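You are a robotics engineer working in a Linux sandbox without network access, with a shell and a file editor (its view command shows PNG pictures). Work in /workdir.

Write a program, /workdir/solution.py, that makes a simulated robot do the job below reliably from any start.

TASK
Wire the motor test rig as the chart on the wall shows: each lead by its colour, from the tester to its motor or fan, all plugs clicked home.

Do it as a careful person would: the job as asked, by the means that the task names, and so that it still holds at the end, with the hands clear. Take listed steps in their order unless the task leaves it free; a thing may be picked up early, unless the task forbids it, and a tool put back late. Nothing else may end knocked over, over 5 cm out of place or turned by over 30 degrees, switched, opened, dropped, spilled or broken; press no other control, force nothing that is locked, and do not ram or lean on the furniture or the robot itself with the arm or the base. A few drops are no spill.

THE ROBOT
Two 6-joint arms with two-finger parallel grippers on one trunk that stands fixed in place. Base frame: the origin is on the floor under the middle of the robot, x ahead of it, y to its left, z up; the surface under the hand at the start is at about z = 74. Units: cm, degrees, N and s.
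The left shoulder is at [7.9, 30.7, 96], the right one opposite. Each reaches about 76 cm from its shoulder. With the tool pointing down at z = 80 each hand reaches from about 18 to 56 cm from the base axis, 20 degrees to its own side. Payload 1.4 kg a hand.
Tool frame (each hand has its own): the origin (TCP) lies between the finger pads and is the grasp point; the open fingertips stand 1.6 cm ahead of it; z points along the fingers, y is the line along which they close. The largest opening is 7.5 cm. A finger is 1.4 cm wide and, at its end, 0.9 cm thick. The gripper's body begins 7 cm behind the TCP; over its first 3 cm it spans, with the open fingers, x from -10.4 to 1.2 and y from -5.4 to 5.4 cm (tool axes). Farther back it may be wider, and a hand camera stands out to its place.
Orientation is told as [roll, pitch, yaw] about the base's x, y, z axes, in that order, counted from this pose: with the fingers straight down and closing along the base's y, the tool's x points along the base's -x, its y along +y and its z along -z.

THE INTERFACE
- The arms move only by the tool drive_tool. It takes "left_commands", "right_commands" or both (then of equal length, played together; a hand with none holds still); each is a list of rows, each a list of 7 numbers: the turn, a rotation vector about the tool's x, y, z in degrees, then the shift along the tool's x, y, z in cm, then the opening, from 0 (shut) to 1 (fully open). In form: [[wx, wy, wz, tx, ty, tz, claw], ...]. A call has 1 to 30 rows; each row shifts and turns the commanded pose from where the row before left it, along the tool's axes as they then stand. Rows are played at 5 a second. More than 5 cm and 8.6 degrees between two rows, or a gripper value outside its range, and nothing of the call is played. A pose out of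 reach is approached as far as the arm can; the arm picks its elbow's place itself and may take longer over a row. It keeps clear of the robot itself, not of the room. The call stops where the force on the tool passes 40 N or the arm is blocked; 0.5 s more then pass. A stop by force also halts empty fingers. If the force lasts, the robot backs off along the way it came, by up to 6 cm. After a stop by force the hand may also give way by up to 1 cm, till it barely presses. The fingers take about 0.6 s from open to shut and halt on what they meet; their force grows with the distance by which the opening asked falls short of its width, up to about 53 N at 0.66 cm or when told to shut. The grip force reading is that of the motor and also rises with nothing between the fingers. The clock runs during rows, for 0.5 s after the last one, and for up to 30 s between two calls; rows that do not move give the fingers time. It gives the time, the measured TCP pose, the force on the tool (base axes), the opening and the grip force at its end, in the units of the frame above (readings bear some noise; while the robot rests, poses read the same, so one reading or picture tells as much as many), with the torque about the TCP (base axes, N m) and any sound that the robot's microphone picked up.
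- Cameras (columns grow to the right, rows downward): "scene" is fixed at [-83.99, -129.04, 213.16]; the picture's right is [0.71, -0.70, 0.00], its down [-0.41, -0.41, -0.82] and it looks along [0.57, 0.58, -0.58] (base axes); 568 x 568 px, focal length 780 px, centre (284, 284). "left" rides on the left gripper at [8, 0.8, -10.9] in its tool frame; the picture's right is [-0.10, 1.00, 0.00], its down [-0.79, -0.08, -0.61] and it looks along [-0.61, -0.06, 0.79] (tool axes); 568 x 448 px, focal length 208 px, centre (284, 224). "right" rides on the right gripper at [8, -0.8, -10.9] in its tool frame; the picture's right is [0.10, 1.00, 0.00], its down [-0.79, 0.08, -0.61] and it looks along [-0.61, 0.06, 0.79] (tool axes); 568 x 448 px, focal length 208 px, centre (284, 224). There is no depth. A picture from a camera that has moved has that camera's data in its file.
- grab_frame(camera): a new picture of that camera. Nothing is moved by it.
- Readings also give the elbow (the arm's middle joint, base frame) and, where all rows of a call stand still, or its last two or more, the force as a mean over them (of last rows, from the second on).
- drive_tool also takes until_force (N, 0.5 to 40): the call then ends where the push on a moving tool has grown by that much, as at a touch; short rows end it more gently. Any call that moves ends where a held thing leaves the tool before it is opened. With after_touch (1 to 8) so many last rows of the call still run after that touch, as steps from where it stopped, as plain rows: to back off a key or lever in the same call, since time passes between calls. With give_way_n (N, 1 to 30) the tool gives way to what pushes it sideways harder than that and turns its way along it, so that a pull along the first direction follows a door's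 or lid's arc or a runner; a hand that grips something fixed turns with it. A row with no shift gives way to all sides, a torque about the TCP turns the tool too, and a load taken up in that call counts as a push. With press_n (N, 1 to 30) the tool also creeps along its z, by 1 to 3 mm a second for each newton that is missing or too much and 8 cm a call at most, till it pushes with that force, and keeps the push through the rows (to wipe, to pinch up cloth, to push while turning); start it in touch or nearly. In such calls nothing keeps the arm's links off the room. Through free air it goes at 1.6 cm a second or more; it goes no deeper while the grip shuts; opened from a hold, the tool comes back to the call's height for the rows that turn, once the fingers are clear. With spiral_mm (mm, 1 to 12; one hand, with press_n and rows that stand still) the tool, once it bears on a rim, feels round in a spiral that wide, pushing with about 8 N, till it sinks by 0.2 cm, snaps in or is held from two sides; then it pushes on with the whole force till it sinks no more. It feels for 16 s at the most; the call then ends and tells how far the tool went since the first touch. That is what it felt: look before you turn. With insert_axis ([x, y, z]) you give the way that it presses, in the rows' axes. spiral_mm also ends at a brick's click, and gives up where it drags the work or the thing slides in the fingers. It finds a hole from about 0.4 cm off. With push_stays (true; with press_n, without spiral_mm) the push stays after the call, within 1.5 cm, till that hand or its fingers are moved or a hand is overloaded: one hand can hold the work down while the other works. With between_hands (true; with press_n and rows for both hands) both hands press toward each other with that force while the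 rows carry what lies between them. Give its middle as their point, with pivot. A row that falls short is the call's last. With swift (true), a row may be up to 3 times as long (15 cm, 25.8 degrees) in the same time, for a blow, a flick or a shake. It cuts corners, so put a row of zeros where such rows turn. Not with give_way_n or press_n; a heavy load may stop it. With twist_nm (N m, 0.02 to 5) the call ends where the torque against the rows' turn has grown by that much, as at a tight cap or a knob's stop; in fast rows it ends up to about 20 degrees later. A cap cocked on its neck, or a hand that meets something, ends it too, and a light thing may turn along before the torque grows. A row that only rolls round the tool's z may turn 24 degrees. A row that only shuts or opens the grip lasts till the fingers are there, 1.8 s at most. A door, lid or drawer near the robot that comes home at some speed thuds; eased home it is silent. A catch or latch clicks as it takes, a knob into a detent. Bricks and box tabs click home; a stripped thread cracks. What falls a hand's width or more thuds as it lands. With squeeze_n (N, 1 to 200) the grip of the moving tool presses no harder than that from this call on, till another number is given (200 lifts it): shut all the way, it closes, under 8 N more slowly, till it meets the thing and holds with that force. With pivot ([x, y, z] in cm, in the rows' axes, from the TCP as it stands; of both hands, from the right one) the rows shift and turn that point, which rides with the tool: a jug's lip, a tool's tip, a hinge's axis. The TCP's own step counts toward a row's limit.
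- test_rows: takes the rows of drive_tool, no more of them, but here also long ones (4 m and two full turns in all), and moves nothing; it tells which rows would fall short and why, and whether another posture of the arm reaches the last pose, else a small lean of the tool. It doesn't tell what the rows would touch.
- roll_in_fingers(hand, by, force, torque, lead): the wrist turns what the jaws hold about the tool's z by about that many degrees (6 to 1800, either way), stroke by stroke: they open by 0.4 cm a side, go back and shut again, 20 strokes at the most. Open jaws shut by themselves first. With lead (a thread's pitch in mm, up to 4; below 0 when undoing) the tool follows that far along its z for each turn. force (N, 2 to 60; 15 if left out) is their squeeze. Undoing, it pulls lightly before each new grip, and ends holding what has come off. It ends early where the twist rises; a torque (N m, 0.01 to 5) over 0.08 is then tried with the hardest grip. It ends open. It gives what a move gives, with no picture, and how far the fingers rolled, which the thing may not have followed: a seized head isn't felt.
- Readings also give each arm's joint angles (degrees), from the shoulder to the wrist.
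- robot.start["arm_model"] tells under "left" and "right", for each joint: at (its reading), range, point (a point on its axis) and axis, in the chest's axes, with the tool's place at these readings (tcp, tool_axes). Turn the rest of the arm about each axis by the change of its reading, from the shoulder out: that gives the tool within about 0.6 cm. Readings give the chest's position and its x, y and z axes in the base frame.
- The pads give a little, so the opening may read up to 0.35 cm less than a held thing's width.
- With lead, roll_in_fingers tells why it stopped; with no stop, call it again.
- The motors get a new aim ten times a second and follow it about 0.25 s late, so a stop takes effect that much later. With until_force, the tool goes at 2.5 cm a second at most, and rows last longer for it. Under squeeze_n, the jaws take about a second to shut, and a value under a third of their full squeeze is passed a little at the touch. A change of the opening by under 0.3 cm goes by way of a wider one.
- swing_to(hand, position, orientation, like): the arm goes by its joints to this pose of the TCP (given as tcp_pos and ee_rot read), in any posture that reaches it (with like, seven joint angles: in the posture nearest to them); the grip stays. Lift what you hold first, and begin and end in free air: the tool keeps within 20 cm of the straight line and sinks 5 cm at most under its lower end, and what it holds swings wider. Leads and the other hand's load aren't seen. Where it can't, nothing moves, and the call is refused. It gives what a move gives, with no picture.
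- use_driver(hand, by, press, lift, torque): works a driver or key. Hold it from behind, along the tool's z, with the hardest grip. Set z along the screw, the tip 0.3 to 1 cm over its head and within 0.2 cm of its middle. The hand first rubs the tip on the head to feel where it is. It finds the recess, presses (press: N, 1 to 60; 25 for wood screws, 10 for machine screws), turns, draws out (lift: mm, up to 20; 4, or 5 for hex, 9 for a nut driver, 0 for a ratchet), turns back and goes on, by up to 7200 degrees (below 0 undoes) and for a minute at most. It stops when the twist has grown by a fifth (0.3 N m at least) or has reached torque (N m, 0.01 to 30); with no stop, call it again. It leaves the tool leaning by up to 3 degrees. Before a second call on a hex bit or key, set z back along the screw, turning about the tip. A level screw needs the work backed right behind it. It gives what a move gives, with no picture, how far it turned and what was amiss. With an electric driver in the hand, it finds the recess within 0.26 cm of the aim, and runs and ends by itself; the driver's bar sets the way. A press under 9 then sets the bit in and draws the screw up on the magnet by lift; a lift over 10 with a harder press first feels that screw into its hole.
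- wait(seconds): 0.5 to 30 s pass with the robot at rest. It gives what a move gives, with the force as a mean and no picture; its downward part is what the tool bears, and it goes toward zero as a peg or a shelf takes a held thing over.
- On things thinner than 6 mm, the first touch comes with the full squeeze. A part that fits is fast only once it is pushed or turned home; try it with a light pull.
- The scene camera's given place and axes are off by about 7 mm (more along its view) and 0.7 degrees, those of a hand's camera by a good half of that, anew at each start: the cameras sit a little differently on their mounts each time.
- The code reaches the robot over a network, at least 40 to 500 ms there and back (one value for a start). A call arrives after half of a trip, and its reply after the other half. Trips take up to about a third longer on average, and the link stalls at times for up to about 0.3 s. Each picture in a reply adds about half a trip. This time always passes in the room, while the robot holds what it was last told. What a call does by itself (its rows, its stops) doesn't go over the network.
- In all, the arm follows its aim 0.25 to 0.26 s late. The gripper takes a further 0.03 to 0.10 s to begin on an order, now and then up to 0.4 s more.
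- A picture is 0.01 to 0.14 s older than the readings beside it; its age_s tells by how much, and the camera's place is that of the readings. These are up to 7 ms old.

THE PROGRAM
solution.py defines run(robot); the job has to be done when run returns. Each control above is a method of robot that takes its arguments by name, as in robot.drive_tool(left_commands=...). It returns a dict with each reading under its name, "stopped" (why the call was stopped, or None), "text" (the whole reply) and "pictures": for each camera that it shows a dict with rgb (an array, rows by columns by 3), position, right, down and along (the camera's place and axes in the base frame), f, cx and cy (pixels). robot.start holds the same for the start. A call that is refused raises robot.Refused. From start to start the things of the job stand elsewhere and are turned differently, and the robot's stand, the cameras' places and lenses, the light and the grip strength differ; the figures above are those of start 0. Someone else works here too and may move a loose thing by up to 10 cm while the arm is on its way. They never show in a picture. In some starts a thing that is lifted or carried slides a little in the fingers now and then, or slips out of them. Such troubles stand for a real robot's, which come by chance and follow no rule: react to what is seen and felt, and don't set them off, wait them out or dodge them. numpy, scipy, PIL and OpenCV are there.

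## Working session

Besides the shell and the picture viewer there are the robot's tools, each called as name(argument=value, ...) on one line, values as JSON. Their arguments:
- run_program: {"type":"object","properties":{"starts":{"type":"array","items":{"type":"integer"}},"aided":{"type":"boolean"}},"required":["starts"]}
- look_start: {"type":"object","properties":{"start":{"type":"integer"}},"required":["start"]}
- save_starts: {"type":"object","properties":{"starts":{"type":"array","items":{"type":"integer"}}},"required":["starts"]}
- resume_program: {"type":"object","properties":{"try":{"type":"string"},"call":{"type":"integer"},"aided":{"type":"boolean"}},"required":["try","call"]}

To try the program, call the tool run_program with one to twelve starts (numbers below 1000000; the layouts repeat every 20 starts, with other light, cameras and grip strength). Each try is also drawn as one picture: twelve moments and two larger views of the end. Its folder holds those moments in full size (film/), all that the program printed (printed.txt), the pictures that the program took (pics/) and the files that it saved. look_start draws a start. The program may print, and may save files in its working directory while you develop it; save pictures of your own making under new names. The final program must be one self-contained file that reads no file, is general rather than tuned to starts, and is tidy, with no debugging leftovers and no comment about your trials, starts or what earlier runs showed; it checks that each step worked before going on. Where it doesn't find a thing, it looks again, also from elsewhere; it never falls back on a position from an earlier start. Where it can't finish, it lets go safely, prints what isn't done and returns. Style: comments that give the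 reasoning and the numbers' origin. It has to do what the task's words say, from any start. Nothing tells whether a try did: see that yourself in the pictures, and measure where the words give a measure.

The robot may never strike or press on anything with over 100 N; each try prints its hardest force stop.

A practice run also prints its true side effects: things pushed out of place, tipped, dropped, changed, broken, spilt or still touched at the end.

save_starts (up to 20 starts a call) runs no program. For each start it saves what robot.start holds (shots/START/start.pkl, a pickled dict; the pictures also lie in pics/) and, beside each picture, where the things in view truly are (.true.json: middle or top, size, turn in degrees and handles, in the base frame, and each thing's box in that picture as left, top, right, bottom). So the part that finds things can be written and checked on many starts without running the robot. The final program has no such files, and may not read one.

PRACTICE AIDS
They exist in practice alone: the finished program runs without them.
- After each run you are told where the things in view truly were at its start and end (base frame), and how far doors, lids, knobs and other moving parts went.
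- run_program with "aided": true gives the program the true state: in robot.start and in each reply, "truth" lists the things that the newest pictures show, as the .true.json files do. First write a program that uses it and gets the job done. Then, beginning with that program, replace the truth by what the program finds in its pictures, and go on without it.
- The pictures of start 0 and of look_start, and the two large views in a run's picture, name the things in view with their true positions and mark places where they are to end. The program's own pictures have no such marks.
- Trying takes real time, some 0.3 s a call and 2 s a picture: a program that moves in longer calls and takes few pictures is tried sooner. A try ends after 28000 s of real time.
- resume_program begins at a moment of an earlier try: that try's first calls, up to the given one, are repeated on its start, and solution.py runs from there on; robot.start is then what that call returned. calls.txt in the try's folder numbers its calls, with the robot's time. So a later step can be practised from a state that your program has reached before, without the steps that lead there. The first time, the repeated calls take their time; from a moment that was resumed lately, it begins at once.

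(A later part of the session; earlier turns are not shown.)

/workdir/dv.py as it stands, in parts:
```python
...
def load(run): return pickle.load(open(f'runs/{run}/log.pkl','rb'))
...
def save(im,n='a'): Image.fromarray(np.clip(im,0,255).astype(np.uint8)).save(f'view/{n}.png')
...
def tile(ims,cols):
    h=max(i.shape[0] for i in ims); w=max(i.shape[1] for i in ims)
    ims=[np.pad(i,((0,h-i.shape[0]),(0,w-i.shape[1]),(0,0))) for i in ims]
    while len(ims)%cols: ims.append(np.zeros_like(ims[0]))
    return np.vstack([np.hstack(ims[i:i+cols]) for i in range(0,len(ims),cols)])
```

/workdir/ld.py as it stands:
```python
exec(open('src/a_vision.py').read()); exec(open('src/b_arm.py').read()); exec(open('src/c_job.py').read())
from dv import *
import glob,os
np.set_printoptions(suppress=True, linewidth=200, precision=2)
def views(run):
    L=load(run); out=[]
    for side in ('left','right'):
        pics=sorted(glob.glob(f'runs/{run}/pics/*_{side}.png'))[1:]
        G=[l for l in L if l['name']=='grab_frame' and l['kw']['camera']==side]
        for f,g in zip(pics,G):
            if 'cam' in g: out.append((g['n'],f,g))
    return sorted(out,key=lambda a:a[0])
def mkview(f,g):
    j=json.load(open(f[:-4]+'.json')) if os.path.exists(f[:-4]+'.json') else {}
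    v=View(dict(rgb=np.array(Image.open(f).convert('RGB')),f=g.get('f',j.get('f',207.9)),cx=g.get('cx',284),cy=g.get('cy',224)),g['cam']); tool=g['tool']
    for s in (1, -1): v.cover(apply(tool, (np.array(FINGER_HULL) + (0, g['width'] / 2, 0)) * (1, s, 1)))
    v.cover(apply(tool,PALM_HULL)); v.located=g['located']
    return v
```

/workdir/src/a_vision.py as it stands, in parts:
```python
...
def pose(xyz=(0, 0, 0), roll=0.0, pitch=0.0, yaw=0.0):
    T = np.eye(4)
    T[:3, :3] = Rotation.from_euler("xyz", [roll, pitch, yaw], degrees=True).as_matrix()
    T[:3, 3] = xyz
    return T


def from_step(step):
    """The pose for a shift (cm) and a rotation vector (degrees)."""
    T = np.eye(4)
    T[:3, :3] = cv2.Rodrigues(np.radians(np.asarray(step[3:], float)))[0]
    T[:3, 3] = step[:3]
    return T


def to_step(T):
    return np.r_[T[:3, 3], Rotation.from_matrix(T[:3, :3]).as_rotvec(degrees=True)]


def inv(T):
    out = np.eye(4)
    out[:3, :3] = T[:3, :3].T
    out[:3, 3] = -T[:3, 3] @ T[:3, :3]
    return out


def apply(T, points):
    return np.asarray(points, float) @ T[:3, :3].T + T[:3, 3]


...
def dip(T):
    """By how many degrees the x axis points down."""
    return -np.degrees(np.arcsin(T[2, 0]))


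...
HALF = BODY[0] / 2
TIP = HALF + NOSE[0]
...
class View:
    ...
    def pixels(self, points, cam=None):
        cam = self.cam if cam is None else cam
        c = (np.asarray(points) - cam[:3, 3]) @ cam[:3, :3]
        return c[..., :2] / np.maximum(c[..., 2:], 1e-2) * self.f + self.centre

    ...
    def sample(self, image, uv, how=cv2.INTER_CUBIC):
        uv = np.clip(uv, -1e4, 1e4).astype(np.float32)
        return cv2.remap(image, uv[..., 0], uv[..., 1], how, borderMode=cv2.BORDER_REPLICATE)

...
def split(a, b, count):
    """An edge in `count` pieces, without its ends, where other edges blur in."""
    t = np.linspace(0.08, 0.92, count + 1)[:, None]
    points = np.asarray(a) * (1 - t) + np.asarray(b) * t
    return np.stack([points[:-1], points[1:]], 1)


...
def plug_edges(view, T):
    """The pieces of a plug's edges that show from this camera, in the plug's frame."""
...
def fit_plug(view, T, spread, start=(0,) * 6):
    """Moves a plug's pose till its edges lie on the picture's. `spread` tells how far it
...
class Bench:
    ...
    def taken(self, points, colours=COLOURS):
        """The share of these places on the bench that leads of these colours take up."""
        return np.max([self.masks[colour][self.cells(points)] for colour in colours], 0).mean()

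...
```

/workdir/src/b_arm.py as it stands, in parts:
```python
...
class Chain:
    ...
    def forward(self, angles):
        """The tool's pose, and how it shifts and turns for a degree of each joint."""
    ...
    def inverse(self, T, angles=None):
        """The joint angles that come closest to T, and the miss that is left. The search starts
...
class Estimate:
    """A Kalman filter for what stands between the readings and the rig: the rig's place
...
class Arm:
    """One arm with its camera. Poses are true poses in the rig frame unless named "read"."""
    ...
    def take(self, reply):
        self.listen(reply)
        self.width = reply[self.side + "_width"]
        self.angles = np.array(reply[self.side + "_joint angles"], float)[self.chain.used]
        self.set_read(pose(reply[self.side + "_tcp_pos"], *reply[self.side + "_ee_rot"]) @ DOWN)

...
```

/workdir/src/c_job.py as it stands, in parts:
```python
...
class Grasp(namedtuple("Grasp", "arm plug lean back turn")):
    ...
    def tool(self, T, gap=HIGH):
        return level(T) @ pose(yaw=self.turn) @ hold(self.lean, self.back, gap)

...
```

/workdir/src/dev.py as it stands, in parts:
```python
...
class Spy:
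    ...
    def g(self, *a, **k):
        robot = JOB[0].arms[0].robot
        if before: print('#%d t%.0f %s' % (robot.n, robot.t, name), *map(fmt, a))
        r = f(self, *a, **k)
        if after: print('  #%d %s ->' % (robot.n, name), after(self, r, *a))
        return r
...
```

```bash
cd /workdir && f=runs/013_start4/printed.txt; awk '/^#258/,/#365 press/' $f | sed -E 's/ +/ /g; s/\[ /[/g' | cut -c1-200
```

```text
#258 t400 plug_in <right blue [-9.13 -33.67 -3.44] [1.4 -1.6 -51.2] s0.68 lean 50.0 back 1.8 turn 0> ('tester', 'Z')
 #260 look r NOT LOCATED tool [-10.04 -32.26 3.71] [0.5 -49.8 -51.4] corr [0.04 0. -0.25] [0.4 0.5 0.2]
 #260 follow blue [-9.57 -33.48 -3.41] [0. -0.1 -50.7] s0.80 share 0.87 rel [-1.24 0.41 7.12] TRUE [41.9, -32.3, 74.6] yaw -52 tilt 90
 #262 follow blue [-9.48 -33.42 -3.32] [0.4 -0.8 -50.9] s0.73 share 0.52 rel [-1.66 -0.06 2.57] TRUE [41.9, -32.3, 74.6] yaw -52 tilt 90
 #264 follow blue [-9.56 -33.39 -3.34] [0.6 -0.1 -53. ] s0.77 share 0.44 rel [-1.62 -0.03 1.11] TRUE [41.9, -32.3, 74.6] yaw -52 tilt 90
 #266 follow blue [-9.61 -33.31 -3.34] [0.6 0.2 -52.4] s0.70 share 0.41 rel [-1.72 -0.04 0.96] TRUE [41.9, -32.3, 74.6] yaw -52 tilt 90
 #268 pick -> held [-0.07 0. 0.07] [0. -0.2 0. ] width 1.46
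 #269 arc -> top 26 end [-4.1 0. 2. ] [0. 0. 0.]
 #272 look r ok tool [-5.88 -0.42 2.44] [-1.6 -50.8 1.8] corr [-0.21 -0.19 -0.39] [-0.4 -0.4 0.9]
 #272 check_hold -> held [-0.06 -0.01 0.09] [0.1 0. 0.2] plug [-4.13 -0.43 1.53] [-0.9 -0.8 0.8] TRUE [47.1, 0.8, 79.5] yaw 0 tilt 90
 #274 check_hold -> held [-0.06 -0.02 0.1 ] [0.3 -0.4 0. ] plug [-3.18 0.11 0.05] [0.1 -0.9 0.2] TRUE [48.1, 1.3, 78.0] yaw -1 tilt 90
 #276 check_hold -> held [-0.06 -0.01 0.08] [0.3 -0.2 0.2] plug [-2.59 0.13 0.06] [0.4 0.3 0.4] TRUE [48.6, 1.4, 78.0] yaw -1 tilt 89
 #278 the right tool went since the first touch: [0.17, -0.02, -0.14]
 #278 press -> False tip [0.12 0.04 -0.91]
 #280 look r ok tool [-3.81 0.39 1.11] [-4.2 -44.1 4.5] corr [-0.25 0.06 -0.27] [-0.1 0.3 0.1]
 #280 check_hold -> held [-0.06 -0.01 0.09] [0.5 -0. 0.2] plug [-2.17 0.36 0. ] [-2.5 5.8 1.4] TRUE [49.1, 1.6, 77.9] yaw 1 tilt 83
 #282 check_hold -> held [-0.06 -0.01 0.07] [0.4 -0.3 0.2] plug [-2.18 0.44 0.04] [1.1 -2.1 -0.3] TRUE [49.0, 1.7, 78.0] yaw -1 tilt 91
 #284 check_hold -> held [-0.06 -0.01 0.08] [0.3 -0.2 0.3] plug [-2.19 0.38 0.29] [1. -1.5 -0. ] TRUE [49.1, 1.6, 78.2] yaw -1 tilt 91
 #286 the right tool went since the first touch: [0.2, 0.05, 0.33]
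 #286 press -> False tip [0.06 0.22 0.14]
blue lead: the plug didn't click home
 #288 arc -> top 15 end [-8.8 1.3 -3.2] [-3.1 3.7 -0. ]
 #302 look l ok tool [-16.29 1.1 10.99] [1.7 -8.5 3.4] corr [-0.4 0.16 -0.23] [0.9 0.4 -0.2]
 #302 survey -> 4 views r(-6,22,-32 s0.7) r(-5,25,3 s0.4) g(-8,40,11 s0.5) g(-9,35,8 s0.4) b(-8,1,60 s0.7) y(-7,9,-29 s0.6) y(-5,14,-29 s0.6)
 #302 plan -> (('blue', None), {('blue', 'white')})
#304 t499 plug_in <right blue [-7.88 1.47 -3.45] [-2.3 2.9 59.6] s0.73 lean 50.0 back 1.8 turn 0> ('tester', 'Z')
 #306 follow blue [-7.81 1.82 -3.6 ] [-2.3 6. 55.3] s0.70 share 0.72 rel [0.39 -1.95 9.07] TRUE [42.9, 2.6, 74.7] yaw 55 tilt 83
 #308 follow blue [-7.85 1.64 -3.36] [-0.2 5.8 56.2] s0.64 share 0.57 rel [-1.42 -0.12 2.6 ] TRUE [42.9, 2.6, 74.7] yaw 55 tilt 83
 #310 follow blue [-7.94 1.54 -3.28] [-0. 6.3 56.2] s0.80 share 0.51 rel [-1.73 0.04 0.88] TRUE [42.9, 2.6, 74.7] yaw 55 tilt 83
 #312 pick -> held [-0.07 0. 0.16] [0. 6. 0.] width 1.5
 #313 arc -> top 10 end [-4.1 0. 2. ] [0. 0. 0.]
 #315 check_hold -> held [-0.06 0.05 0.18] [0.3 6. -0.1] plug [-0.73 1.33 4.46] [5.9 -9.2 -2.7] TRUE [50.2, 2.5, 82.3] yaw -2 tilt 99
 #317 look r NOT LOCATED tool [-2.61 1.18 4.22] [9.1 -64. -10.6] corr [-0.04 0.02 -0.07] [0.1 -0. -0.1]
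 #317 check_hold -> held [-0.07 0.06 0.18] [0.2 6. -0.1] plug [-0.72 1.19 3.83] [4.2 -8.2 -3.1] TRUE [50.3, 2.6, 82.3] yaw -3 tilt 99
 #319 look r NOT LOCATED tool [-2.85 0.86 3.11] [5.9 -62. -6.6] corr [-0.07 -0.01 -0.09] [0.1 0. -0.1]
 #319 check_hold -> held [-0.07 0.08 0.19] [-0.3 6. -0.1] plug [-0.97 0.92 2.66] [2.6 -6.1 -1.7] TRUE [50.3, 2.6, 82.3] yaw -4 tilt 102
 #320 stopped in row 3 (right hand): the force on the tool passed its limit at 40 N (the readings are from after the stop); the commanded pose is now the measured one
 #321 the right tool went since the first touch: [-0.13, -0.39, 0.7]
 #321 press -> False tip [0.5 -1.57 -3.12]
 #323 check_hold -> held [-0.07 0.06 0.11] [-0.2 6. -0.1] plug [-1.62 -1.8 -2.28] [-7.2 11.5 3.6] TRUE [49.2, -0.5, 76.6] yaw 4 tilt 122
 #325 check_hold -> held [-0.08 0.06 0.03] [-0.6 6.3 -0.1] plug [-1.88 -0.26 0.46] [-0.1 -2.7 -1. ] TRUE [48.7, 0.9, 79.3] yaw -2 tilt 137
 #327 check_hold -> held [-0.08 0.07 0.11] [-0.5 6. -0.1] plug [-2.48 -0.09 -0.03] [0.3 -0.5 -0.7] TRUE [48.2, 1.1, 78.8] yaw -2 tilt 134
 #329 the right tool went since the first touch: [0.18, -0.02, -0.08]
 #329 press -> False tip [1.22 0.23 -0.66]
blue lead: the plug didn't click home
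 #331 arc -> top 16 end [-8.8 -0. -2.94] [-1.1 2.6 -0. ]
 #343 survey -> 3 views r(-6,22,-33 s0.6) r(-5,25,3 s0.6) g(-8,40,12 s0.5) g(-8,35,8 s0.4) b(-8,1,40 s0.7) y(-7,9,-29 s0.6) y(-5,14,-28 s0.5)
 #343 plan -> (('blue', None), set())
#344 t591 plug_in <left blue [-7.89 0.5 -3.3 ] [-1.9 0.1 39.8] s0.72 lean 50.0 back 1.8 turn 0> ('tester', 'Z')
 #346 follow blue [-7.69 0.5 -3.47] [-2.2 0.7 37.7] s0.70 share 0.82 rel [-1.64 0.6 6.52] TRUE [43.2, 1.6, 74.6] yaw 39 tilt 90
 #348 follow blue [-7.67 0.53 -3.42] [-1.2 -1.2 39.5] s0.59 share 0.66 rel [-1.59 0.03 2.4 ] TRUE [43.2, 1.6, 74.6] yaw 39 tilt 90
 #350 follow blue [-7.77 0.48 -3.37] [-0.2 -0.1 38.6] s0.64 share 0.47 rel [-1.57 -0. 1.03] TRUE [43.2, 1.6, 74.6] yaw 39 tilt 90
 #352 follow blue [-7.83 0.43 -3.37] [-0.5 0.1 39. ] s0.66 share 0.44 rel [-1.52 0.05 0.98] TRUE [43.2, 1.6, 74.6] yaw 39 tilt 90
 #354 follow blue [-7.88 0.35 -3.38] [-0.8 0.2 38. ] s0.68 share 0.50 rel [-1.72 0.07 0.88] TRUE [43.2, 1.6, 74.6] yaw 39 tilt 90
 #356 pick -> held [-0.09 0. 0.14] [0. 0. 0.] width 1.48
 #357 arc -> top 10 end [-4.1 0. 2. ] [0. 0. 0.]
 #359 check_hold -> held [-0.1 -0.07 0.13] [-0.3 -0.1 -0.7] plug [-4.18 0.48 1.37] [0.6 0.3 -0.8] TRUE [46.9, 1.8, 79.3] yaw 1 tilt 89
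 #361 check_hold -> held [-0.1 -0.07 0.14] [0.1 -0.5 -0.8] plug [-3.22 -0.13 -0.02] [0.8 -0.1 -0.5] TRUE [47.8, 1.2, 77.9] yaw 1 tilt 89
 #363 check_hold -> held [-0.1 -0.07 0.14] [-0.2 -0.2 -0.7] plug [-2.64 0.08 0. ] [-0.3 0.1 0.1] TRUE [48.4, 1.4, 77.9] yaw 2 tilt 89
 #365 the left tool went since the first touch: [0.67, 0.13, 0.22] | heard: snap | stopped in row 8 (left hand): it sank and bears again, or is held from two sides; the commanded pose is now the measu
 #365 press -> True tip [0.74 -0.05 -0. ]
```

```bash
cd /workdir && cat > k2.py <<'E'
import sys,pickle
exec(open('ld.py').read())
def series(run,start):
    L=load(run); S=pickle.load(open(f'shots/{start}/start.pkl','rb'))
    class R: pass
    R.start=S
    est=Estimate(); arms={s:Arm(R,s,est) for s in ('left','right')}
    out=[]; dirty={'left':0,'right':0}
    for l in L:
        if l['name']!='drive_tool': continue
        side='left' if 'left_commands' in l['kw'] else 'right'; a=arms[side]; r=l['r']
        a.take(r)
        for row in l['kw'][side+'_commands']: a.command=a.command@from_step(row[3:6]+row[:3])
        ev=''
        if r['stopped'] or 'press_n' in l['kw'] or 'measured one' in r['text']:
            a.command=a.read; dirty[side]=1; ev=('P' if 'press_n' in l['kw'] else 'S')+('m' if 'measured one' in r['text'] else '')
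        qc,_=a.chain.inverse(a.command,a.angles); _,J=a.chain.forward(a.angles)
        # torque per joint in N cm: J maps deg -> (cm, deg)
        W=np.r_[r[side+'_wrist_force'],np.radians(np.array(r[side+'_ft_torque'])*100)]
        tau=J.T@W*180/np.pi/100
        out.append(dict(n=l['n'],side=side,dq=qc-a.angles,tau=tau,dirty=dirty[side],ev=ev,q=a.angles,J=J,W=W,read=a.read,cmd=a.command))
    return out
if __name__=='__main__':
  for run,st in (('013_start1',1),('013_start2',2),('013_start4',4)):
    o=series(run,st)
    for side in ('left','right'):
        c=[e for e in o if e['side']==side and not e['dirty']]
        dq=np.array([e['dq'] for e in c]); tau=np.array([e['tau'] for e in c])
        print(run,side,len(c),'dq std',dq.std(0),'mean',dq.mean(0))
        for j in range(6):
            A=np.c_[dq[:,j],np.ones(len(c))]; x=np.linalg.lstsq(A,tau[:,j],rcond=None)[0]
            print('   j',j,'K %.3f Nm/deg  off %.2f  resid %.3f  tau std %.3f'%(*x,(tau[:,j]-A@x).std(),tau[:,j].std()))
E
python3 k2.py
```

```text
013_start1 left 32 dq std [0.47 0.37 0.31 0.36 0.27 0.47] mean [ 0.35 -0.   -0.05  0.14 -0.11  0.17]
   j 0 K 0.046 Nm/deg  off -0.03  resid 0.205  tau std 0.206
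   j 1 K 0.039 Nm/deg  off 0.18  resid 0.261  tau std 0.261
   j 2 K -0.140 Nm/deg  off 0.73  resid 0.571  tau std 0.573
   j 3 K -0.232 Nm/deg  off 0.51  resid 0.392  tau std 0.401
   j 4 K -0.102 Nm/deg  off -0.01  resid 0.115  tau std 0.119
   j 5 K -0.035 Nm/deg  off -0.01  resid 0.093  tau std 0.094
013_start1 right 78 dq std [0.16 0.25 0.36 0.34 0.22 0.26] mean [ 0.17  0.22 -0.14  0.12  0.07  0.17]
   j 0 K -0.179 Nm/deg  off 0.00  resid 0.245  tau std 0.247
   j 1 K -0.596 Nm/deg  off 0.06  resid 0.458  tau std 0.482
   j 2 K 0.134 Nm/deg  off 0.19  resid 0.630  tau std 0.632
   j 3 K -0.017 Nm/deg  off 0.13  resid 0.393  tau std 0.393
   j 4 K -0.043 Nm/deg  off 0.01  resid 0.111  tau std 0.111
   j 5 K -0.090 Nm/deg  off 0.01  resid 0.065  tau std 0.069
013_start2 left 73 dq std [0.15 0.2  0.32 0.28 0.28 0.19] mean [-0.17 -0.07 -0.04  0.22 -0.04 -0.12]
   j 0 K -0.218 Nm/deg  off -0.05  resid 0.220  tau std 0.222
   j 1 K -0.415 Nm/deg  off -0.01  resid 0.414  tau std 0.422
   j 2 K -0.490 Nm/deg  off 0.23  resid 0.568  tau std 0.590
   j 3 K 0.339 Nm/deg  off 0.10  resid 0.322  tau std 0.336
   j 4 K 0.001 Nm/deg  off 0.00  resid 0.115  tau std 0.115
   j 5 K -0.148 Nm/deg  off -0.02  resid 0.060  tau std 0.066
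013_start2 right 44 dq std [0.16 0.19 0.23 0.3  0.22 0.23] mean [ 0.04  0.23 -0.16 -0.06 -0.05 -0.09]
   j 0 K -0.225 Nm/deg  off -0.02  resid 0.179  tau std 0.182
   j 1 K -0.532 Nm/deg  off 0.11  resid 0.412  tau std 0.424
   j 2 K -0.860 Nm/deg  off 0.04  resid 0.702  tau std 0.729
   j 3 K 0.219 Nm/deg  off 0.14  resid 0.451  tau std 0.456
   j 4 K -0.070 Nm/deg  off 0.00  resid 0.104  tau std 0.105
   j 5 K -0.122 Nm/deg  off -0.00  resid 0.070  tau std 0.076
013_start4 left 81 dq std [0.25 0.35 0.35 0.42 0.32 0.31] mean [ 0.1  -0.09 -0.28  0.34 -0.11  0.03]
   j 0 K -0.121 Nm/deg  off -0.02  resid 0.214  tau std 0.216
   j 1 K -0.264 Nm/deg  off -0.06  resid 0.573  tau std 0.581
   j 2 K -0.564 Nm/deg  off 0.07  resid 0.740  tau std 0.767
   j 3 K 0.145 Nm/deg  off 0.13  resid 0.491  tau std 0.494
   j 4 K -0.049 Nm/deg  off 0.01  resid 0.094  tau std 0.095
   j 5 K -0.070 Nm/deg  off -0.01  resid 0.061  tau std 0.065
013_start4 right 54 dq std [0.11 0.18 0.22 0.26 0.16 0.19] mean [ 0.02  0.14 -0.11  0.02  0.06 -0.03]
   j 0 K -0.115 Nm/deg  off -0.05  resid 0.273  tau std 0.273
   j 1 K -0.732 Nm/deg  off 0.08  resid 0.439  tau std 0.459
   j 2 K -0.818 Nm/deg  off 0.09  resid 0.639  tau std 0.665
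   j 3 K 0.360 Nm/deg  off 0.11  resid 0.394  tau std 0.405
   j 4 K -0.011 Nm/deg  off 0.03  resid 0.122  tau std 0.122
   j 5 K -0.045 Nm/deg  off -0.02  resid 0.068  tau std 0.069
```

```bash
cd /workdir && cat > k3.py <<'E'
exec(open('k2.py').read().split("if __name__")[0])
A=[];b=[]
for run,st in (('013_start1',1),('013_start2',2),('013_start4',4)):
    o=series(run,st)
    for i,e in enumerate(o):
        if e['ev'].startswith('P'):
            p=[x for x in o[:i] if x['side']==e['side']][-1]
            rot=to_step(e['read']@inv(p['read']))[3:]
            print(run[-1],e['n'],e['side'][0],e['ev'],'q',e['q'].round(0),'rot',rot.round(1),'tau',e['tau'].round(1),'W',(e['W'][:3]).round(0),np.degrees(e['W'][3:]/100).round(2))
            if e['ev']=='P':
                A.append(e['J'][3:]*(e['tau']-0*p['tau'])); b.append(rot)
A=np.vstack(A); b=np.concatenate(b)
G=np.array([[1,1,1,0,0,0],[0,0,0,1,0,0],[0,0,0,0,1,0],[0,0,0,0,0,1]]).T
x=np.linalg.lstsq(A@G,b,rcond=None)[0]; print('deg/Nm',x,'Nm/rad',57.3/x,'res',(b-A@G@x).std(),b.std())
E
python3 k3.py | sed -E 's/ +/ /g; s/\[ /[/g; s/\. / /g; s/\.\]/]/g' | grep -E " P |deg|^4"
```

```text
2 191 r P q [49 58 64 27 118 36] rot [-2.6 10.1 4.1] tau [7.2 -0.5 0.6 0.8 -1.9 0.3] W [-12 6 2] [-0.04 0.14 -0.07]
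2 546 l P q [44 46 85 16 115 37] rot [4.6 11.6 -4.4] tau [4.2 1.4 4.6 3.3 -1.1 -0.1] W [-18 4 2] [0.05 0.24 0.08]
2 651 l P q [39 36 110 -10 119 32] rot [2.3 2.7 0.1] tau [3.1 2.2 2.9 1.5 -0.9 0 ] W [-9 -2 -3] [0.08 0.09 0.07]
2 659 l P q [40 36 109 -8 120 30] rot [4.7 2.4 -0.5] tau [5.4 -2.4 1.7 1.3 -0.8 0 ] W [-18 -2 9] [0.17 -0.14 0.12]
4 198 r Pm q [36 36 110 -6 115 23] rot [-2.2 4.7 1.5] tau [1.1 -1.1 -0.9 -0.4 -0.3 0.1] W [-1 2 2] [-0.02 -0.03 -0.04]
4 221 r Pm q [7 25 133 -25 95 2] rot [0.5 4.7 0.3] tau [0.2 -2.2 0.4 -0 0 0 ] W [-8 -0 8] [0.06 -0.43 0.01]
4 253 r Pm q [27 31 121 -15 109 17] rot [-0.9 5.1 0.6] tau [1.1 -0.8 0.3 0.2 -0 0.1] W [-4 1 3] [-0.18 -0.2 -0.18]
4 278 r P q [44 47 89 12 117 30] rot [-3.7 8.9 3 ] tau [1.6 2.9 4.4 2.6 -0.6 -0.2] W [-10 -4 -2] [-0.03 0.27 0.04]
4 286 r P q [45 46 88 13 121 31] rot [-5.4 7.1 1.2] tau [2.9 0.8 1.8 1.2 -0.8 0 ] W [-8 1 0] [-0.09 0.19 -0.08]
4 321 r P q [42 48 93 5 116 23] rot [-4.5 8.3 2.9] tau [3.7 0.9 3 1.7 -0.7 0.1] W [-13 -0 1] [0 -0.45 -0.1 ]
4 329 r P q [44 45 98 -5 120 27] rot [-3 6.7 2.9] tau [2.9 2.1 3.3 1.7 -0.7 -0 ] W [-10 -1 -2] [-0.03 -0.05 0 ]
4 365 l Pm q [42 42 97 4 118 27] rot [2.8 5.8 -2.7] tau [0.9 -0.6 -0.5 -0.2 -0.2 0 ] W [-1 -2 1] [0.04 -0.06 -0.05]
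4 393 l Pm q [45 47 88 10 121 31] rot [2.8 5 -2.6] tau [1.4 -1.3 -1.1 -0.5 -0.3 0.1] W [-1 -2 2] [-0.02 -0.03 -0.02]
4 417 r Pm q [17 28 128 -21 103 10] rot [-1.3 11.1 -0.5] tau [1.5 -1.5 0 0 -0.3 0.1] W [-5 2 5] [-0.06 -0.05 -0.06]
4 560 l Pm q [24 29 123 -16 108 14] rot [1.5 6 -1.5] tau [0.7 -0.9 -0.5 -0.2 -0.1 0.1] W [-1 -1 2] [0.03 -0.04 0.03]
4 583 l Pm q [38 38 107 -5 117 24] rot [2.2 5.2 -2.1] tau [1.3 -0.6 -0 0 -0.1 0 ] W [-3 -2 2] [0.11 -0.19 0.09]
4 745 l Pm q [34 34 114 -9 115 21] rot [2.2 5 -1.9] tau [1.1 -0.1 -0.2 -0.1 -0.3 0.1] W [-1 -2 0] [0.06 -0.02 0 ]
deg/Nm [-0.1 4.21 3.75 -8.26] Nm/rad [-578.12 13.61 15.27 -6.93] res 2.065319105309126 4.71739109154978
```

```bash
cd /workdir && cat > ih.py <<'E'
import sys
exec(open('ld.py').read())
ims=[]
for spec in sys.argv[1:]:
    run,n=spec.split(':'); V={k:(f,g) for k,f,g in views(run)}; f,g=V[int(n)]; v=mkview(f,g)
    T=g['tool']@g['held']; c=v.pixels(T[:3,3]).round().astype(int); S=6; R=32
    im=v.rgb[c[1]-R:c[1]+R,c[0]-R:c[0]+R]; im=cv2.resize(im,None,fx=S,fy=S,interpolation=cv2.INTER_CUBIC)
    im=(255*(im/255.)**.7).astype(np.uint8)
    for p in plug_edges(v,T):
        q=(v.pixels(apply(T,p)).mean(0)-(c-R)+.5)*S; cv2.circle(im,tuple(q.round().astype(int)),1,(255,0,255),-1)
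    im=im[::-1,::-1].copy(); cv2.putText(im,spec[4:],(3,14),0,.5,(255,255,0),1); ims.append(im)
save(tile(ims,4))
E
python3 ih.py 013_start2:645 013_start2:649 013_start2:626 013_start4:415 013_start4:558 013_start4:581 013_start2:597 013_start4:391 013_start4:276 013_start4:327 013_start2:467 013_start2:441
```

```text
(no output)
```

View /workdir/view/a.png

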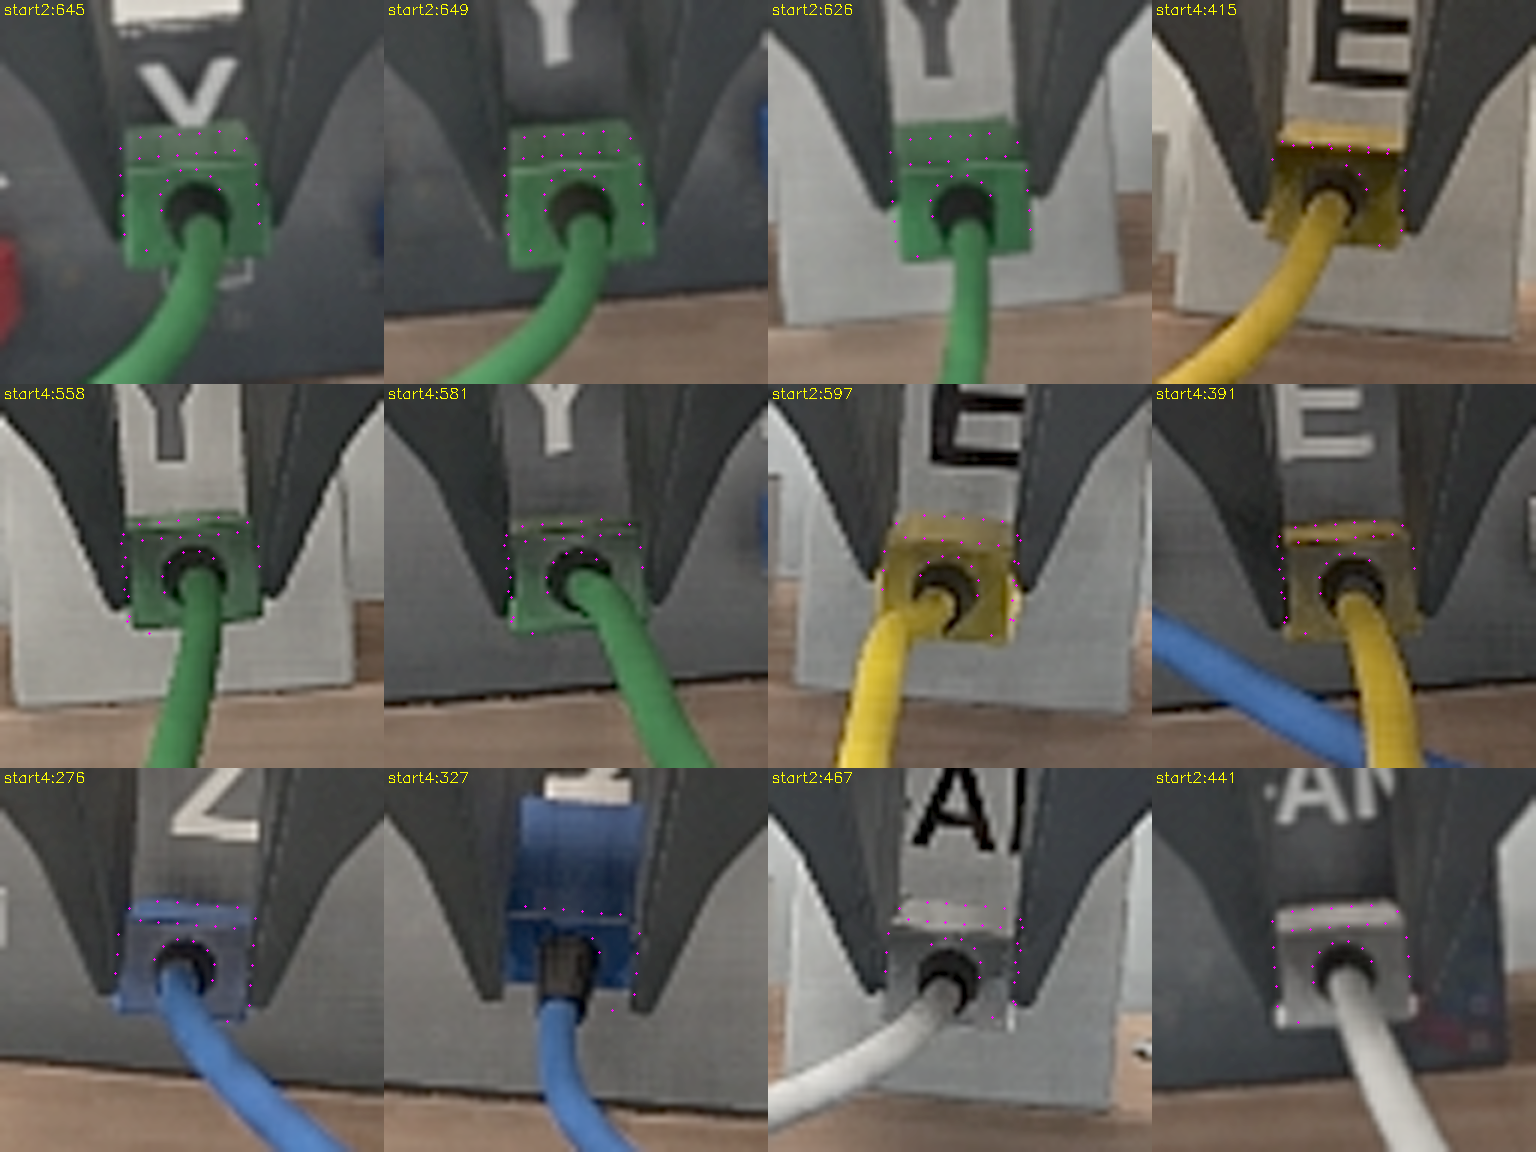

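```bash
cd /workdir && cat > ds.py <<'E'
# dataset of in-hand views with truth
import sys,pickle
exec(open('ld.py').read())
D=[]
for run in sys.argv[1:]:
    L=load(run); col=None; cols={}
    for l in L:
        if 'colour' in l: col=l['colour']
        cols[l['n']]=col
    for n,f,g in views(run):
        if g.get('held') is None or not g['located']: continue
        T=g['tool']@g['held']
        if T[2,3]<-1.2 or T[0,3]<-5.5 or T[2,3]>2.5: continue
        c=[t for t in g['r'].get('truth') or [] if t['name']==cols[n]+' plug']
        p=T[:3,3]+(50.9,1.23,78.05)
        if not c: continue
        t=min(c,key=lambda t:np.linalg.norm(t['centre']-p))
        if np.linalg.norm(t['centre']-p)>1.5: continue
        D.append(dict(run=run,n=n,f=f,g={k:g[k] for k in ('cam','tool','width','located','held','mount')},colour=cols[n],true=np.array(t['centre'])-(50.9,1.23,78.05),pitch=90-t['tilt']))
pickle.dump(D,open('inhand.pkl','wb')); print(len(D))
E
python3 ds.py 011_start1 013_start1 013_start2 013_start4
cat > c11.py <<'E'
import sys,pickle
exec(open('ld.py').read())
D=pickle.load(open('inhand.pkl','rb'))
def old(v,tool,taken):
    fits = [(*fit_plug(v, tool @ taken, [0.06, 0.1, 0.2 + abs(z), 1, 0.5, 1], (0, 0, z, 0, 0, 0)), z) for z in (0, -0.3, -0.6, 0.3)]
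    return max(fits, key=lambda fit: fit[1] - 0.15 * abs(fit[2]))[:2]
def new(v,tool,taken):
    fits=[]
    for p in (0,-4,-8,-14,-22,-32,-44,5):
      for z in (0,-.25,.25):
        S=tool@taken@pose((-.7,0,z),pitch=p)@pose((.7,0,0))
        T,f=fit_plug(v,S,[.06,.1,.15,1,2.5,.7]); fits.append((f-.002*abs(p)-.1*abs(z),T))
    f,T=max(fits,key=lambda a:a[0]); return T,f
E=[]
for d in D:
    v=mkview(d['f'],d['g']); tool=d['g']['cam']@inv(d['g']['mount']); row=[]
    for m in (old,new):
        T,f=m(v,tool,d['g']['held']); tipz=d['true'][2]-1.9*np.sin(np.radians(d['pitch']))
        row+=[dip(T)-d['pitch'],apply(T,(TIP,0,0))[2]-tipz,f]
    E.append(row)
    if abs(row[0])>3 or abs(row[3])>3 or abs(row[4])>.2: print(d['run'],d['n'],d['colour'],d['pitch'],np.round(row,2))
E=np.array(E); print(np.median(E,0),np.median(abs(E-np.median(E,0)),0)*1.48,E.std(0))
E
python3 c11.py
```

```text
126
011_start1 55 yellow -1 [ 0.99 -0.    0.47  5.98 -0.3   0.65]
011_start1 57 yellow -1 [ 2.11 -0.29  0.5   5.68 -0.32  0.63]
011_start1 88 yellow -26 [25.95 -1.37  0.55  9.84 -0.51  0.53]
011_start1 90 yellow -37 [26.21 -1.17  0.56 31.42 -1.16  0.58]
011_start1 115 yellow -2 [ 0.31  0.09  0.58  7.2  -0.3   0.64]
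011_start1 117 yellow -1 [ 0.55  0.09  0.49  7.69 -0.3   0.59]
011_start1 136 green 2 [-2.55  0.02  0.5  -3.46  0.06  0.55]
011_start1 157 green 0 [-0.73  0.13  0.46 -3.66  0.29  0.54]
011_start1 220 red 0 [-1.48  0.16  0.42  4.26  0.08  0.45]
011_start1 222 red 1 [-1.64  0.07  0.37  5.23 -0.26  0.49]
011_start1 228 red 12 [-15.11   0.83   0.44  -8.76   0.48   0.48]
011_start1 251 blue 1 [-0.48  0.1   0.55  4.6  -0.    0.61]
011_start1 267 blue -1 [-1.15  0.05  0.48 -3.21  0.15  0.48]
011_start1 269 blue 1 [-1.08  0.07  0.42 -6.33  0.34  0.5 ]
013_start1 151 white 0 [-0.58  0.19  0.35  5.47  0.06  0.43]
013_start1 153 white 1 [-0.27 -0.55  0.35 -8.21  0.11  0.25]
013_start1 155 white 1 [-0.35  0.56  0.39  3.85  0.22  0.45]
013_start1 254 white -1 [  0.71   0.41   0.18 -15.15   0.64   0.21]
013_start1 256 white 0 [ 0.21  0.02  0.16 -9.32  0.9   0.31]
013_start1 258 white 0 [  0.83  -0.35   0.19 -23.07   1.1    0.19]
013_start1 284 blue -1 [ 0.33  0.03  0.2   5.67 -0.24  0.22]
013_start1 288 blue 0 [ 0.66 -0.04  0.16  0.78  0.32  0.26]
013_start1 307 blue 0 [-0.86 -0.06  0.26  3.83 -0.34  0.35]
013_start1 309 blue 1 [-0.78  0.17  0.29  3.94 -0.11  0.36]
013_start1 311 blue 1 [-0.17  0.08  0.12 -3.41  0.09  0.14]
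013_start1 332 yellow -3 [ 2.99  0.03  0.09  9.54 -0.34  0.11]
013_start1 334 yellow -3 [ 4.05 -0.08  0.32  9.42  0.04  0.48]
013_start1 336 yellow -3 [3.67 0.24 0.27 4.09 0.2  0.28]
013_start1 435 yellow -5 [ 4.72  0.06  0.15 -0.55  0.35  0.32]
013_start1 437 yellow -5 [ 4.67 -0.05  0.36  1.51  0.05  0.47]
013_start1 439 yellow -5 [ 5.23 -0.17  0.16  1.57 -0.32  0.16]
013_start1 693 yellow -3 [ 2.93 -0.16  0.17  7.74 -0.34  0.19]
013_start1 695 yellow -3 [ 2.57  0.05  0.21 -6.7   0.71  0.26]
013_start1 697 yellow -2 [ 2.21 -0.1   0.37 -3.24  0.37  0.38]
013_start1 722 red 1 [-0.83  0.24  0.19 -1.09  0.25  0.17]
013_start1 724 red 1 [-0.8  -0.02  0.32  3.75 -0.33  0.38]
013_start1 742 red -1 [  0.54   0.07   0.19 -13.59   0.82   0.21]
013_start1 744 red 0 [ 0.22  0.05  0.12 -9.52  0.8   0.13]
013_start1 746 red 0 [  0.52   0.02   0.36 -14.47   0.83   0.39]
013_start1 1214 green -2 [ 2.46 -0.05  0.36  3.71 -0.1   0.42]
013_start1 1216 green -1 [ 1.41 -0.1   0.64  8.74 -0.48  0.68]
013_start1 1218 green -2 [ 2.14  0.16  0.49  7.9  -0.15  0.56]
013_start2 177 red 0 [-0.    0.08  0.5   6.16 -0.24  0.58]
013_start2 179 red 0 [-0.62  0.06  0.46  4.69  0.05  0.54]
013_start2 195 red -1 [-2.1   0.18  0.5  -4.74  0.3   0.57]
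013_start2 225 red 3 [-3.01  0.17  0.64 -2.7   0.16  0.63]
013_start2 405 red 1 [-0.03  0.03  0.55  5.54 -0.26  0.56]
013_start2 409 red 0 [-0.25 -0.03  0.57 -3.87  0.14  0.64]
013_start2 437 white 0 [-0.9   0.14  0.64  6.2  -0.23  0.7 ]
013_start2 439 white 0 [-0.49  0.07  0.54  5.88  0.02  0.68]
013_start2 441 white 1 [-0.88  0.14  0.63  5.59  0.08  0.68]
013_start2 465 white -4 [ 3.2  -0.32  0.55  9.97 -0.41  0.65]
013_start2 467 white -3 [ 2.54 -0.06  0.52  8.48 -0.39  0.65]
013_start2 491 blue 0 [-0.14  0.11  0.56  6.52 -0.25  0.59]
013_start2 495 blue 1 [-0.72  0.06  0.52  5.76 -0.29  0.54]
013_start2 514 blue -3 [ 1.3   0.03  0.52  7.19 -0.3   0.6 ]
013_start2 540 yellow -1 [0.07 0.1  0.57 6.59 0.03 0.67]
013_start2 542 yellow 0 [-0.41  0.06  0.55  7.08 -0.34  0.61]
013_start2 544 yellow 0 [-0.04  0.08  0.59  6.13  0.02  0.66]
013_start2 548 yellow 16 [-6.48  0.2   0.52 -0.07  0.14  0.55]
013_start2 550 yellow 4 [-5.57  0.38  0.53 -5.21  0.36  0.57]
013_start2 552 yellow 4 [-5.26  0.31  0.45  0.58  0.17  0.61]
013_start2 595 yellow -1 [ 0.74  0.    0.63  9.34 -0.44  0.66]
013_start2 622 green -8 [ 7.1  -0.33  0.53 11.56 -0.56  0.66]
013_start2 624 green -7 [ 7.07 -0.37  0.53 -1.64  0.07  0.69]
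013_start2 626 green -7 [ 6.79 -0.36  0.53 -1.91  0.07  0.65]
013_start2 645 green -6 [ 5.17 -0.25  0.45 -1.2   0.08  0.6 ]
013_start2 647 green -5 [ 4.65 -0.23  0.49 -1.94  0.11  0.62]
013_start2 649 green -5 [ 5.31 -0.32  0.44 10.85 -0.17  0.61]
013_start2 655 green -6 [-0.24  0.08  0.52  6.46  0.03  0.62]
013_start4 192 white 1 [-0.71  0.1   0.57  6.14 -0.25  0.62]
013_start4 194 white 0 [-0.33  0.1   0.66  6.48 -0.25  0.69]
013_start4 196 white 0 [-0.09  0.12  0.58  5.04 -0.15  0.68]
013_start4 272 blue 0 [-0.75  0.11  0.58  5.73 -0.21  0.69]
013_start4 274 blue 0 [-0.91  0.13  0.54  4.41 -0.16  0.65]
013_start4 276 blue 1 [-0.71  0.13  0.59  4.36 -0.12  0.63]
013_start4 280 blue 7 [-1.21  0.19  0.56  3.36  0.15  0.69]
013_start4 284 blue -1 [-0.45  0.15  0.58  4.65 -0.1   0.63]
013_start4 290 blue -4 [-1.15  0.12  0.56  5.22 -0.19  0.65]
013_start4 325 blue -47 [44.34 -2.1   0.67 44.89 -2.11  0.66]
013_start4 327 blue -44 [43.49 -2.08  0.58 40.27 -2.01  0.58]
013_start4 361 blue 1 [-1.14  0.16  0.55  4.14 -0.13  0.74]
013_start4 363 blue 1 [-0.94  0.19  0.55 -1.07  0.35  0.65]
013_start4 387 yellow -1 [ 0.11  0.12  0.6   5.18 -0.15  0.68]
013_start4 389 yellow 0 [-0.42  0.14  0.64  4.71 -0.14  0.73]
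013_start4 391 yellow 0 [ 0.05  0.23  0.63  5.87 -0.09  0.66]
013_start4 413 yellow -7 [ 6.82 -0.31  0.64  7.55 -0.33  0.69]
013_start4 415 yellow -7 [ 7.16 -0.27  0.64  7.7  -0.29  0.66]
013_start4 554 green 1 [ 0.5   0.06  0.58  5.86 -0.23  0.63]
013_start4 741 red 0 [-0.22  0.06  0.56  4.75  0.03  0.59]
[-0.12  0.06  0.52  1.6   0.03  0.6 ] [1.15 0.1  0.09 5.37 0.2  0.09] [6.84 0.36 0.15 8.03 0.4  0.16]
```

```bash
cd /workdir && cat > c12.py <<'E'
import sys,pickle
exec(open('ld.py').read())
D=pickle.load(open('inhand.pkl','rb'))
ims=[]
for d in D[::3]:
    v=mkview(d['f'],d['g']); tool=d['g']['cam']@inv(d['g']['mount']); T=tool@d['g']['held']
    y,z=np.meshgrid(np.arange(1.2,-1.2,-.015),np.arange(2,-1.4,-.015))
    uv=v.pixels(apply(T,np.stack([0*y-HALF,y,z],-1)))
    im=v.sample(v.rgb,uv); im=(255*(im/255.)**.7).astype(np.uint8)
    for zz in (.6,-.6): im[int((2-zz)/.015),:12]=(255,0,255)
    cv2.putText(im,'%s:%d p%d'%(d['run'][2]+d['run'][-1],d['n'],d['pitch']),(3,14),0,.45,(255,255,0),1); ims.append(im)
save(tile(ims,10))
E
python3 c12.py
```

```text
(no output)
```

View /workdir/view/a.png

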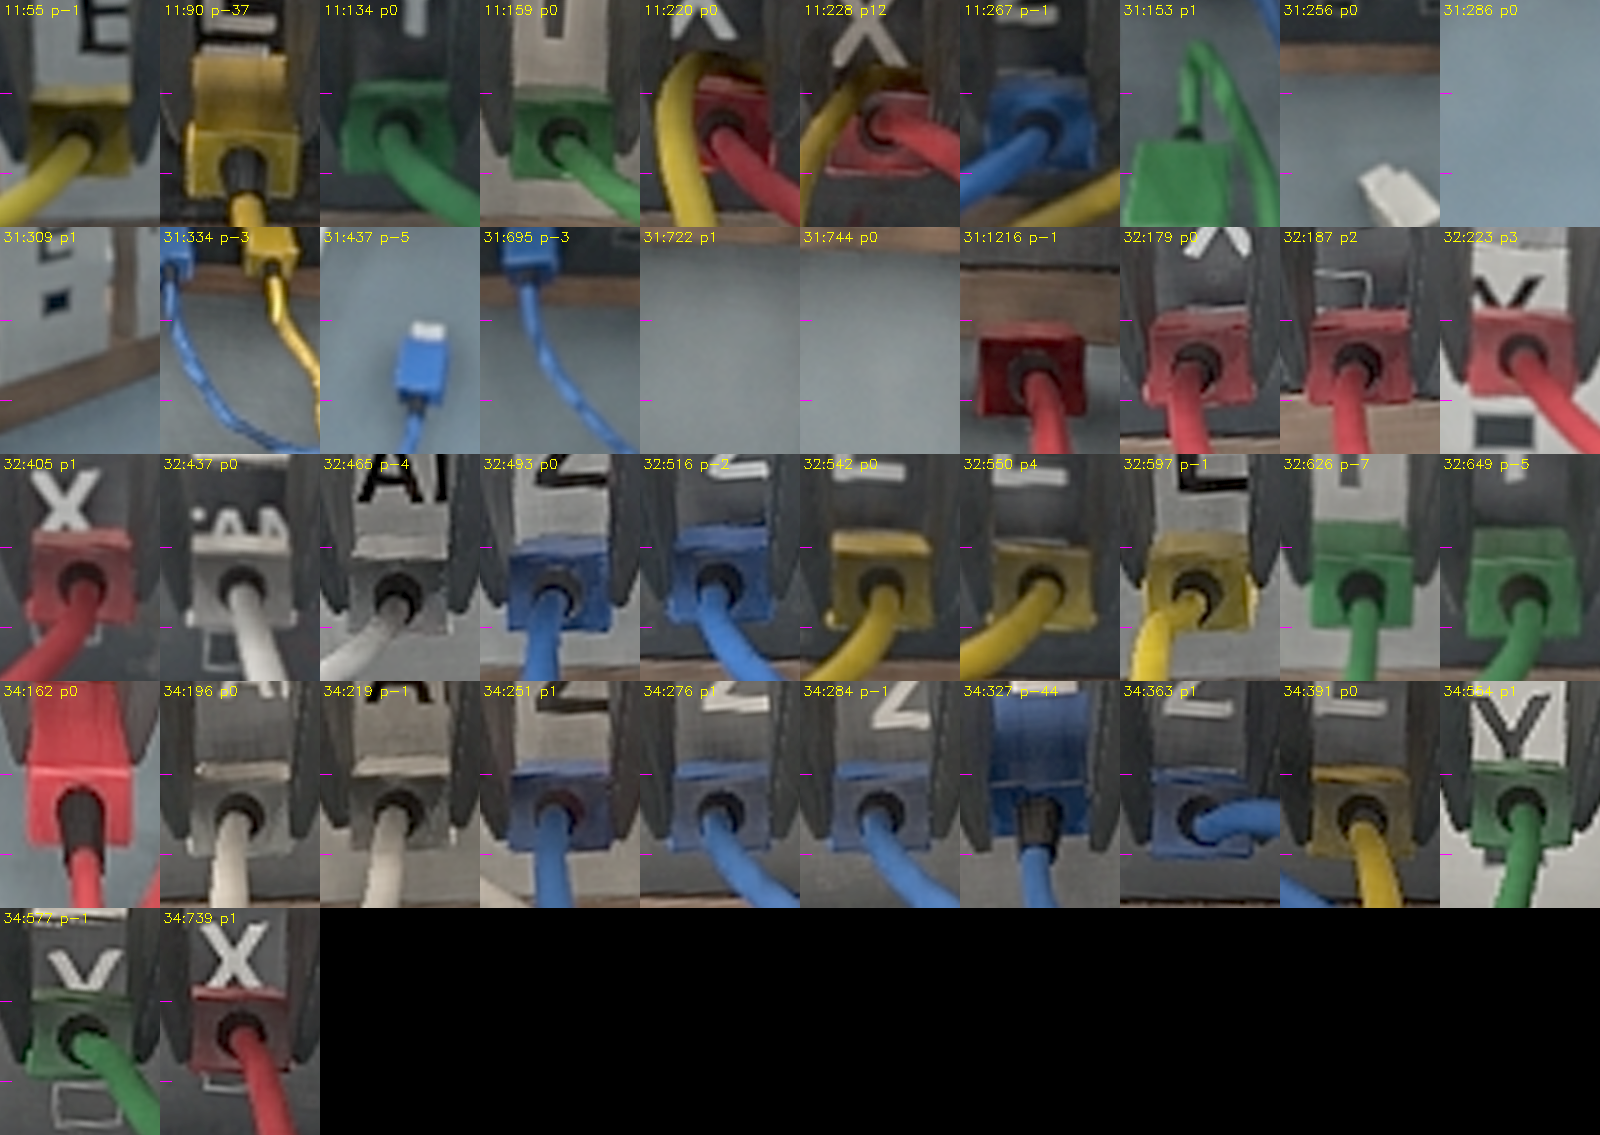

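```bash
cd /workdir && ls runs/013_start1/pics | grep png | wc -l; ls runs/013_start1/pics | grep png | sed -n '1,8p;100,112p' | tr '\n' ' '; ls runs/013_start1/pics | grep png | tail -5; python3 - <<'E'
exec(open('/workdir/ld.py').read())
for r in ('013_start1','013_start2'):
    L=load(r); print(sum(l['name']=='grab_frame' for l in L), len(glob.glob(f'runs/{r}/pics/*.png')))
print([ (l['n'],l['kw']) for l in L if l['name']=='grab_frame'][:5]); print([l['r'] for l in L if l['name']=='grab_frame'][3]['text'][:600])
E
head -12 runs/013_start2/calls.txt | cut -c1-150; df -h . | tail -1
```

```text
414
000_left.png 000_right.png 000_scene.png 004_right.png 007_right.png 009_right.png 014_left.png 017_left.png 1202_right.png 1204_right.png 1206_right.png 1208_right.png 1211_right.png 1214_right.png 1216_right.png 1222_right.png 1227_right.png 1229_right.png 1232_left.png 1234_left.png 1236_left.png 987_right.png
989_right.png
991_right.png
993_right.png
995_right.png
411 414
269 272
[(4, {'camera': 'right'}), (6, {'camera': 'right'}), (8, {'camera': 'right'}), (12, {'camera': 'left'}), (14, {'camera': 'left'})]
taken
1 0.8 s drive_tool
2 1.8 s drive_tool
3 2.8 s wait
4 2.9 s grab_frame
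5 5.1 s drive_tool
6 5.1 s grab_frame
7 7.1 s drive_tool
8 7.1 s grab_frame
9 14.6 s drive_tool
10 16.9 s drive_tool
11 18.0 s wait
12 18.1 s grab_frame
/dev/vda        252G  2.1G   80G   3% /
```

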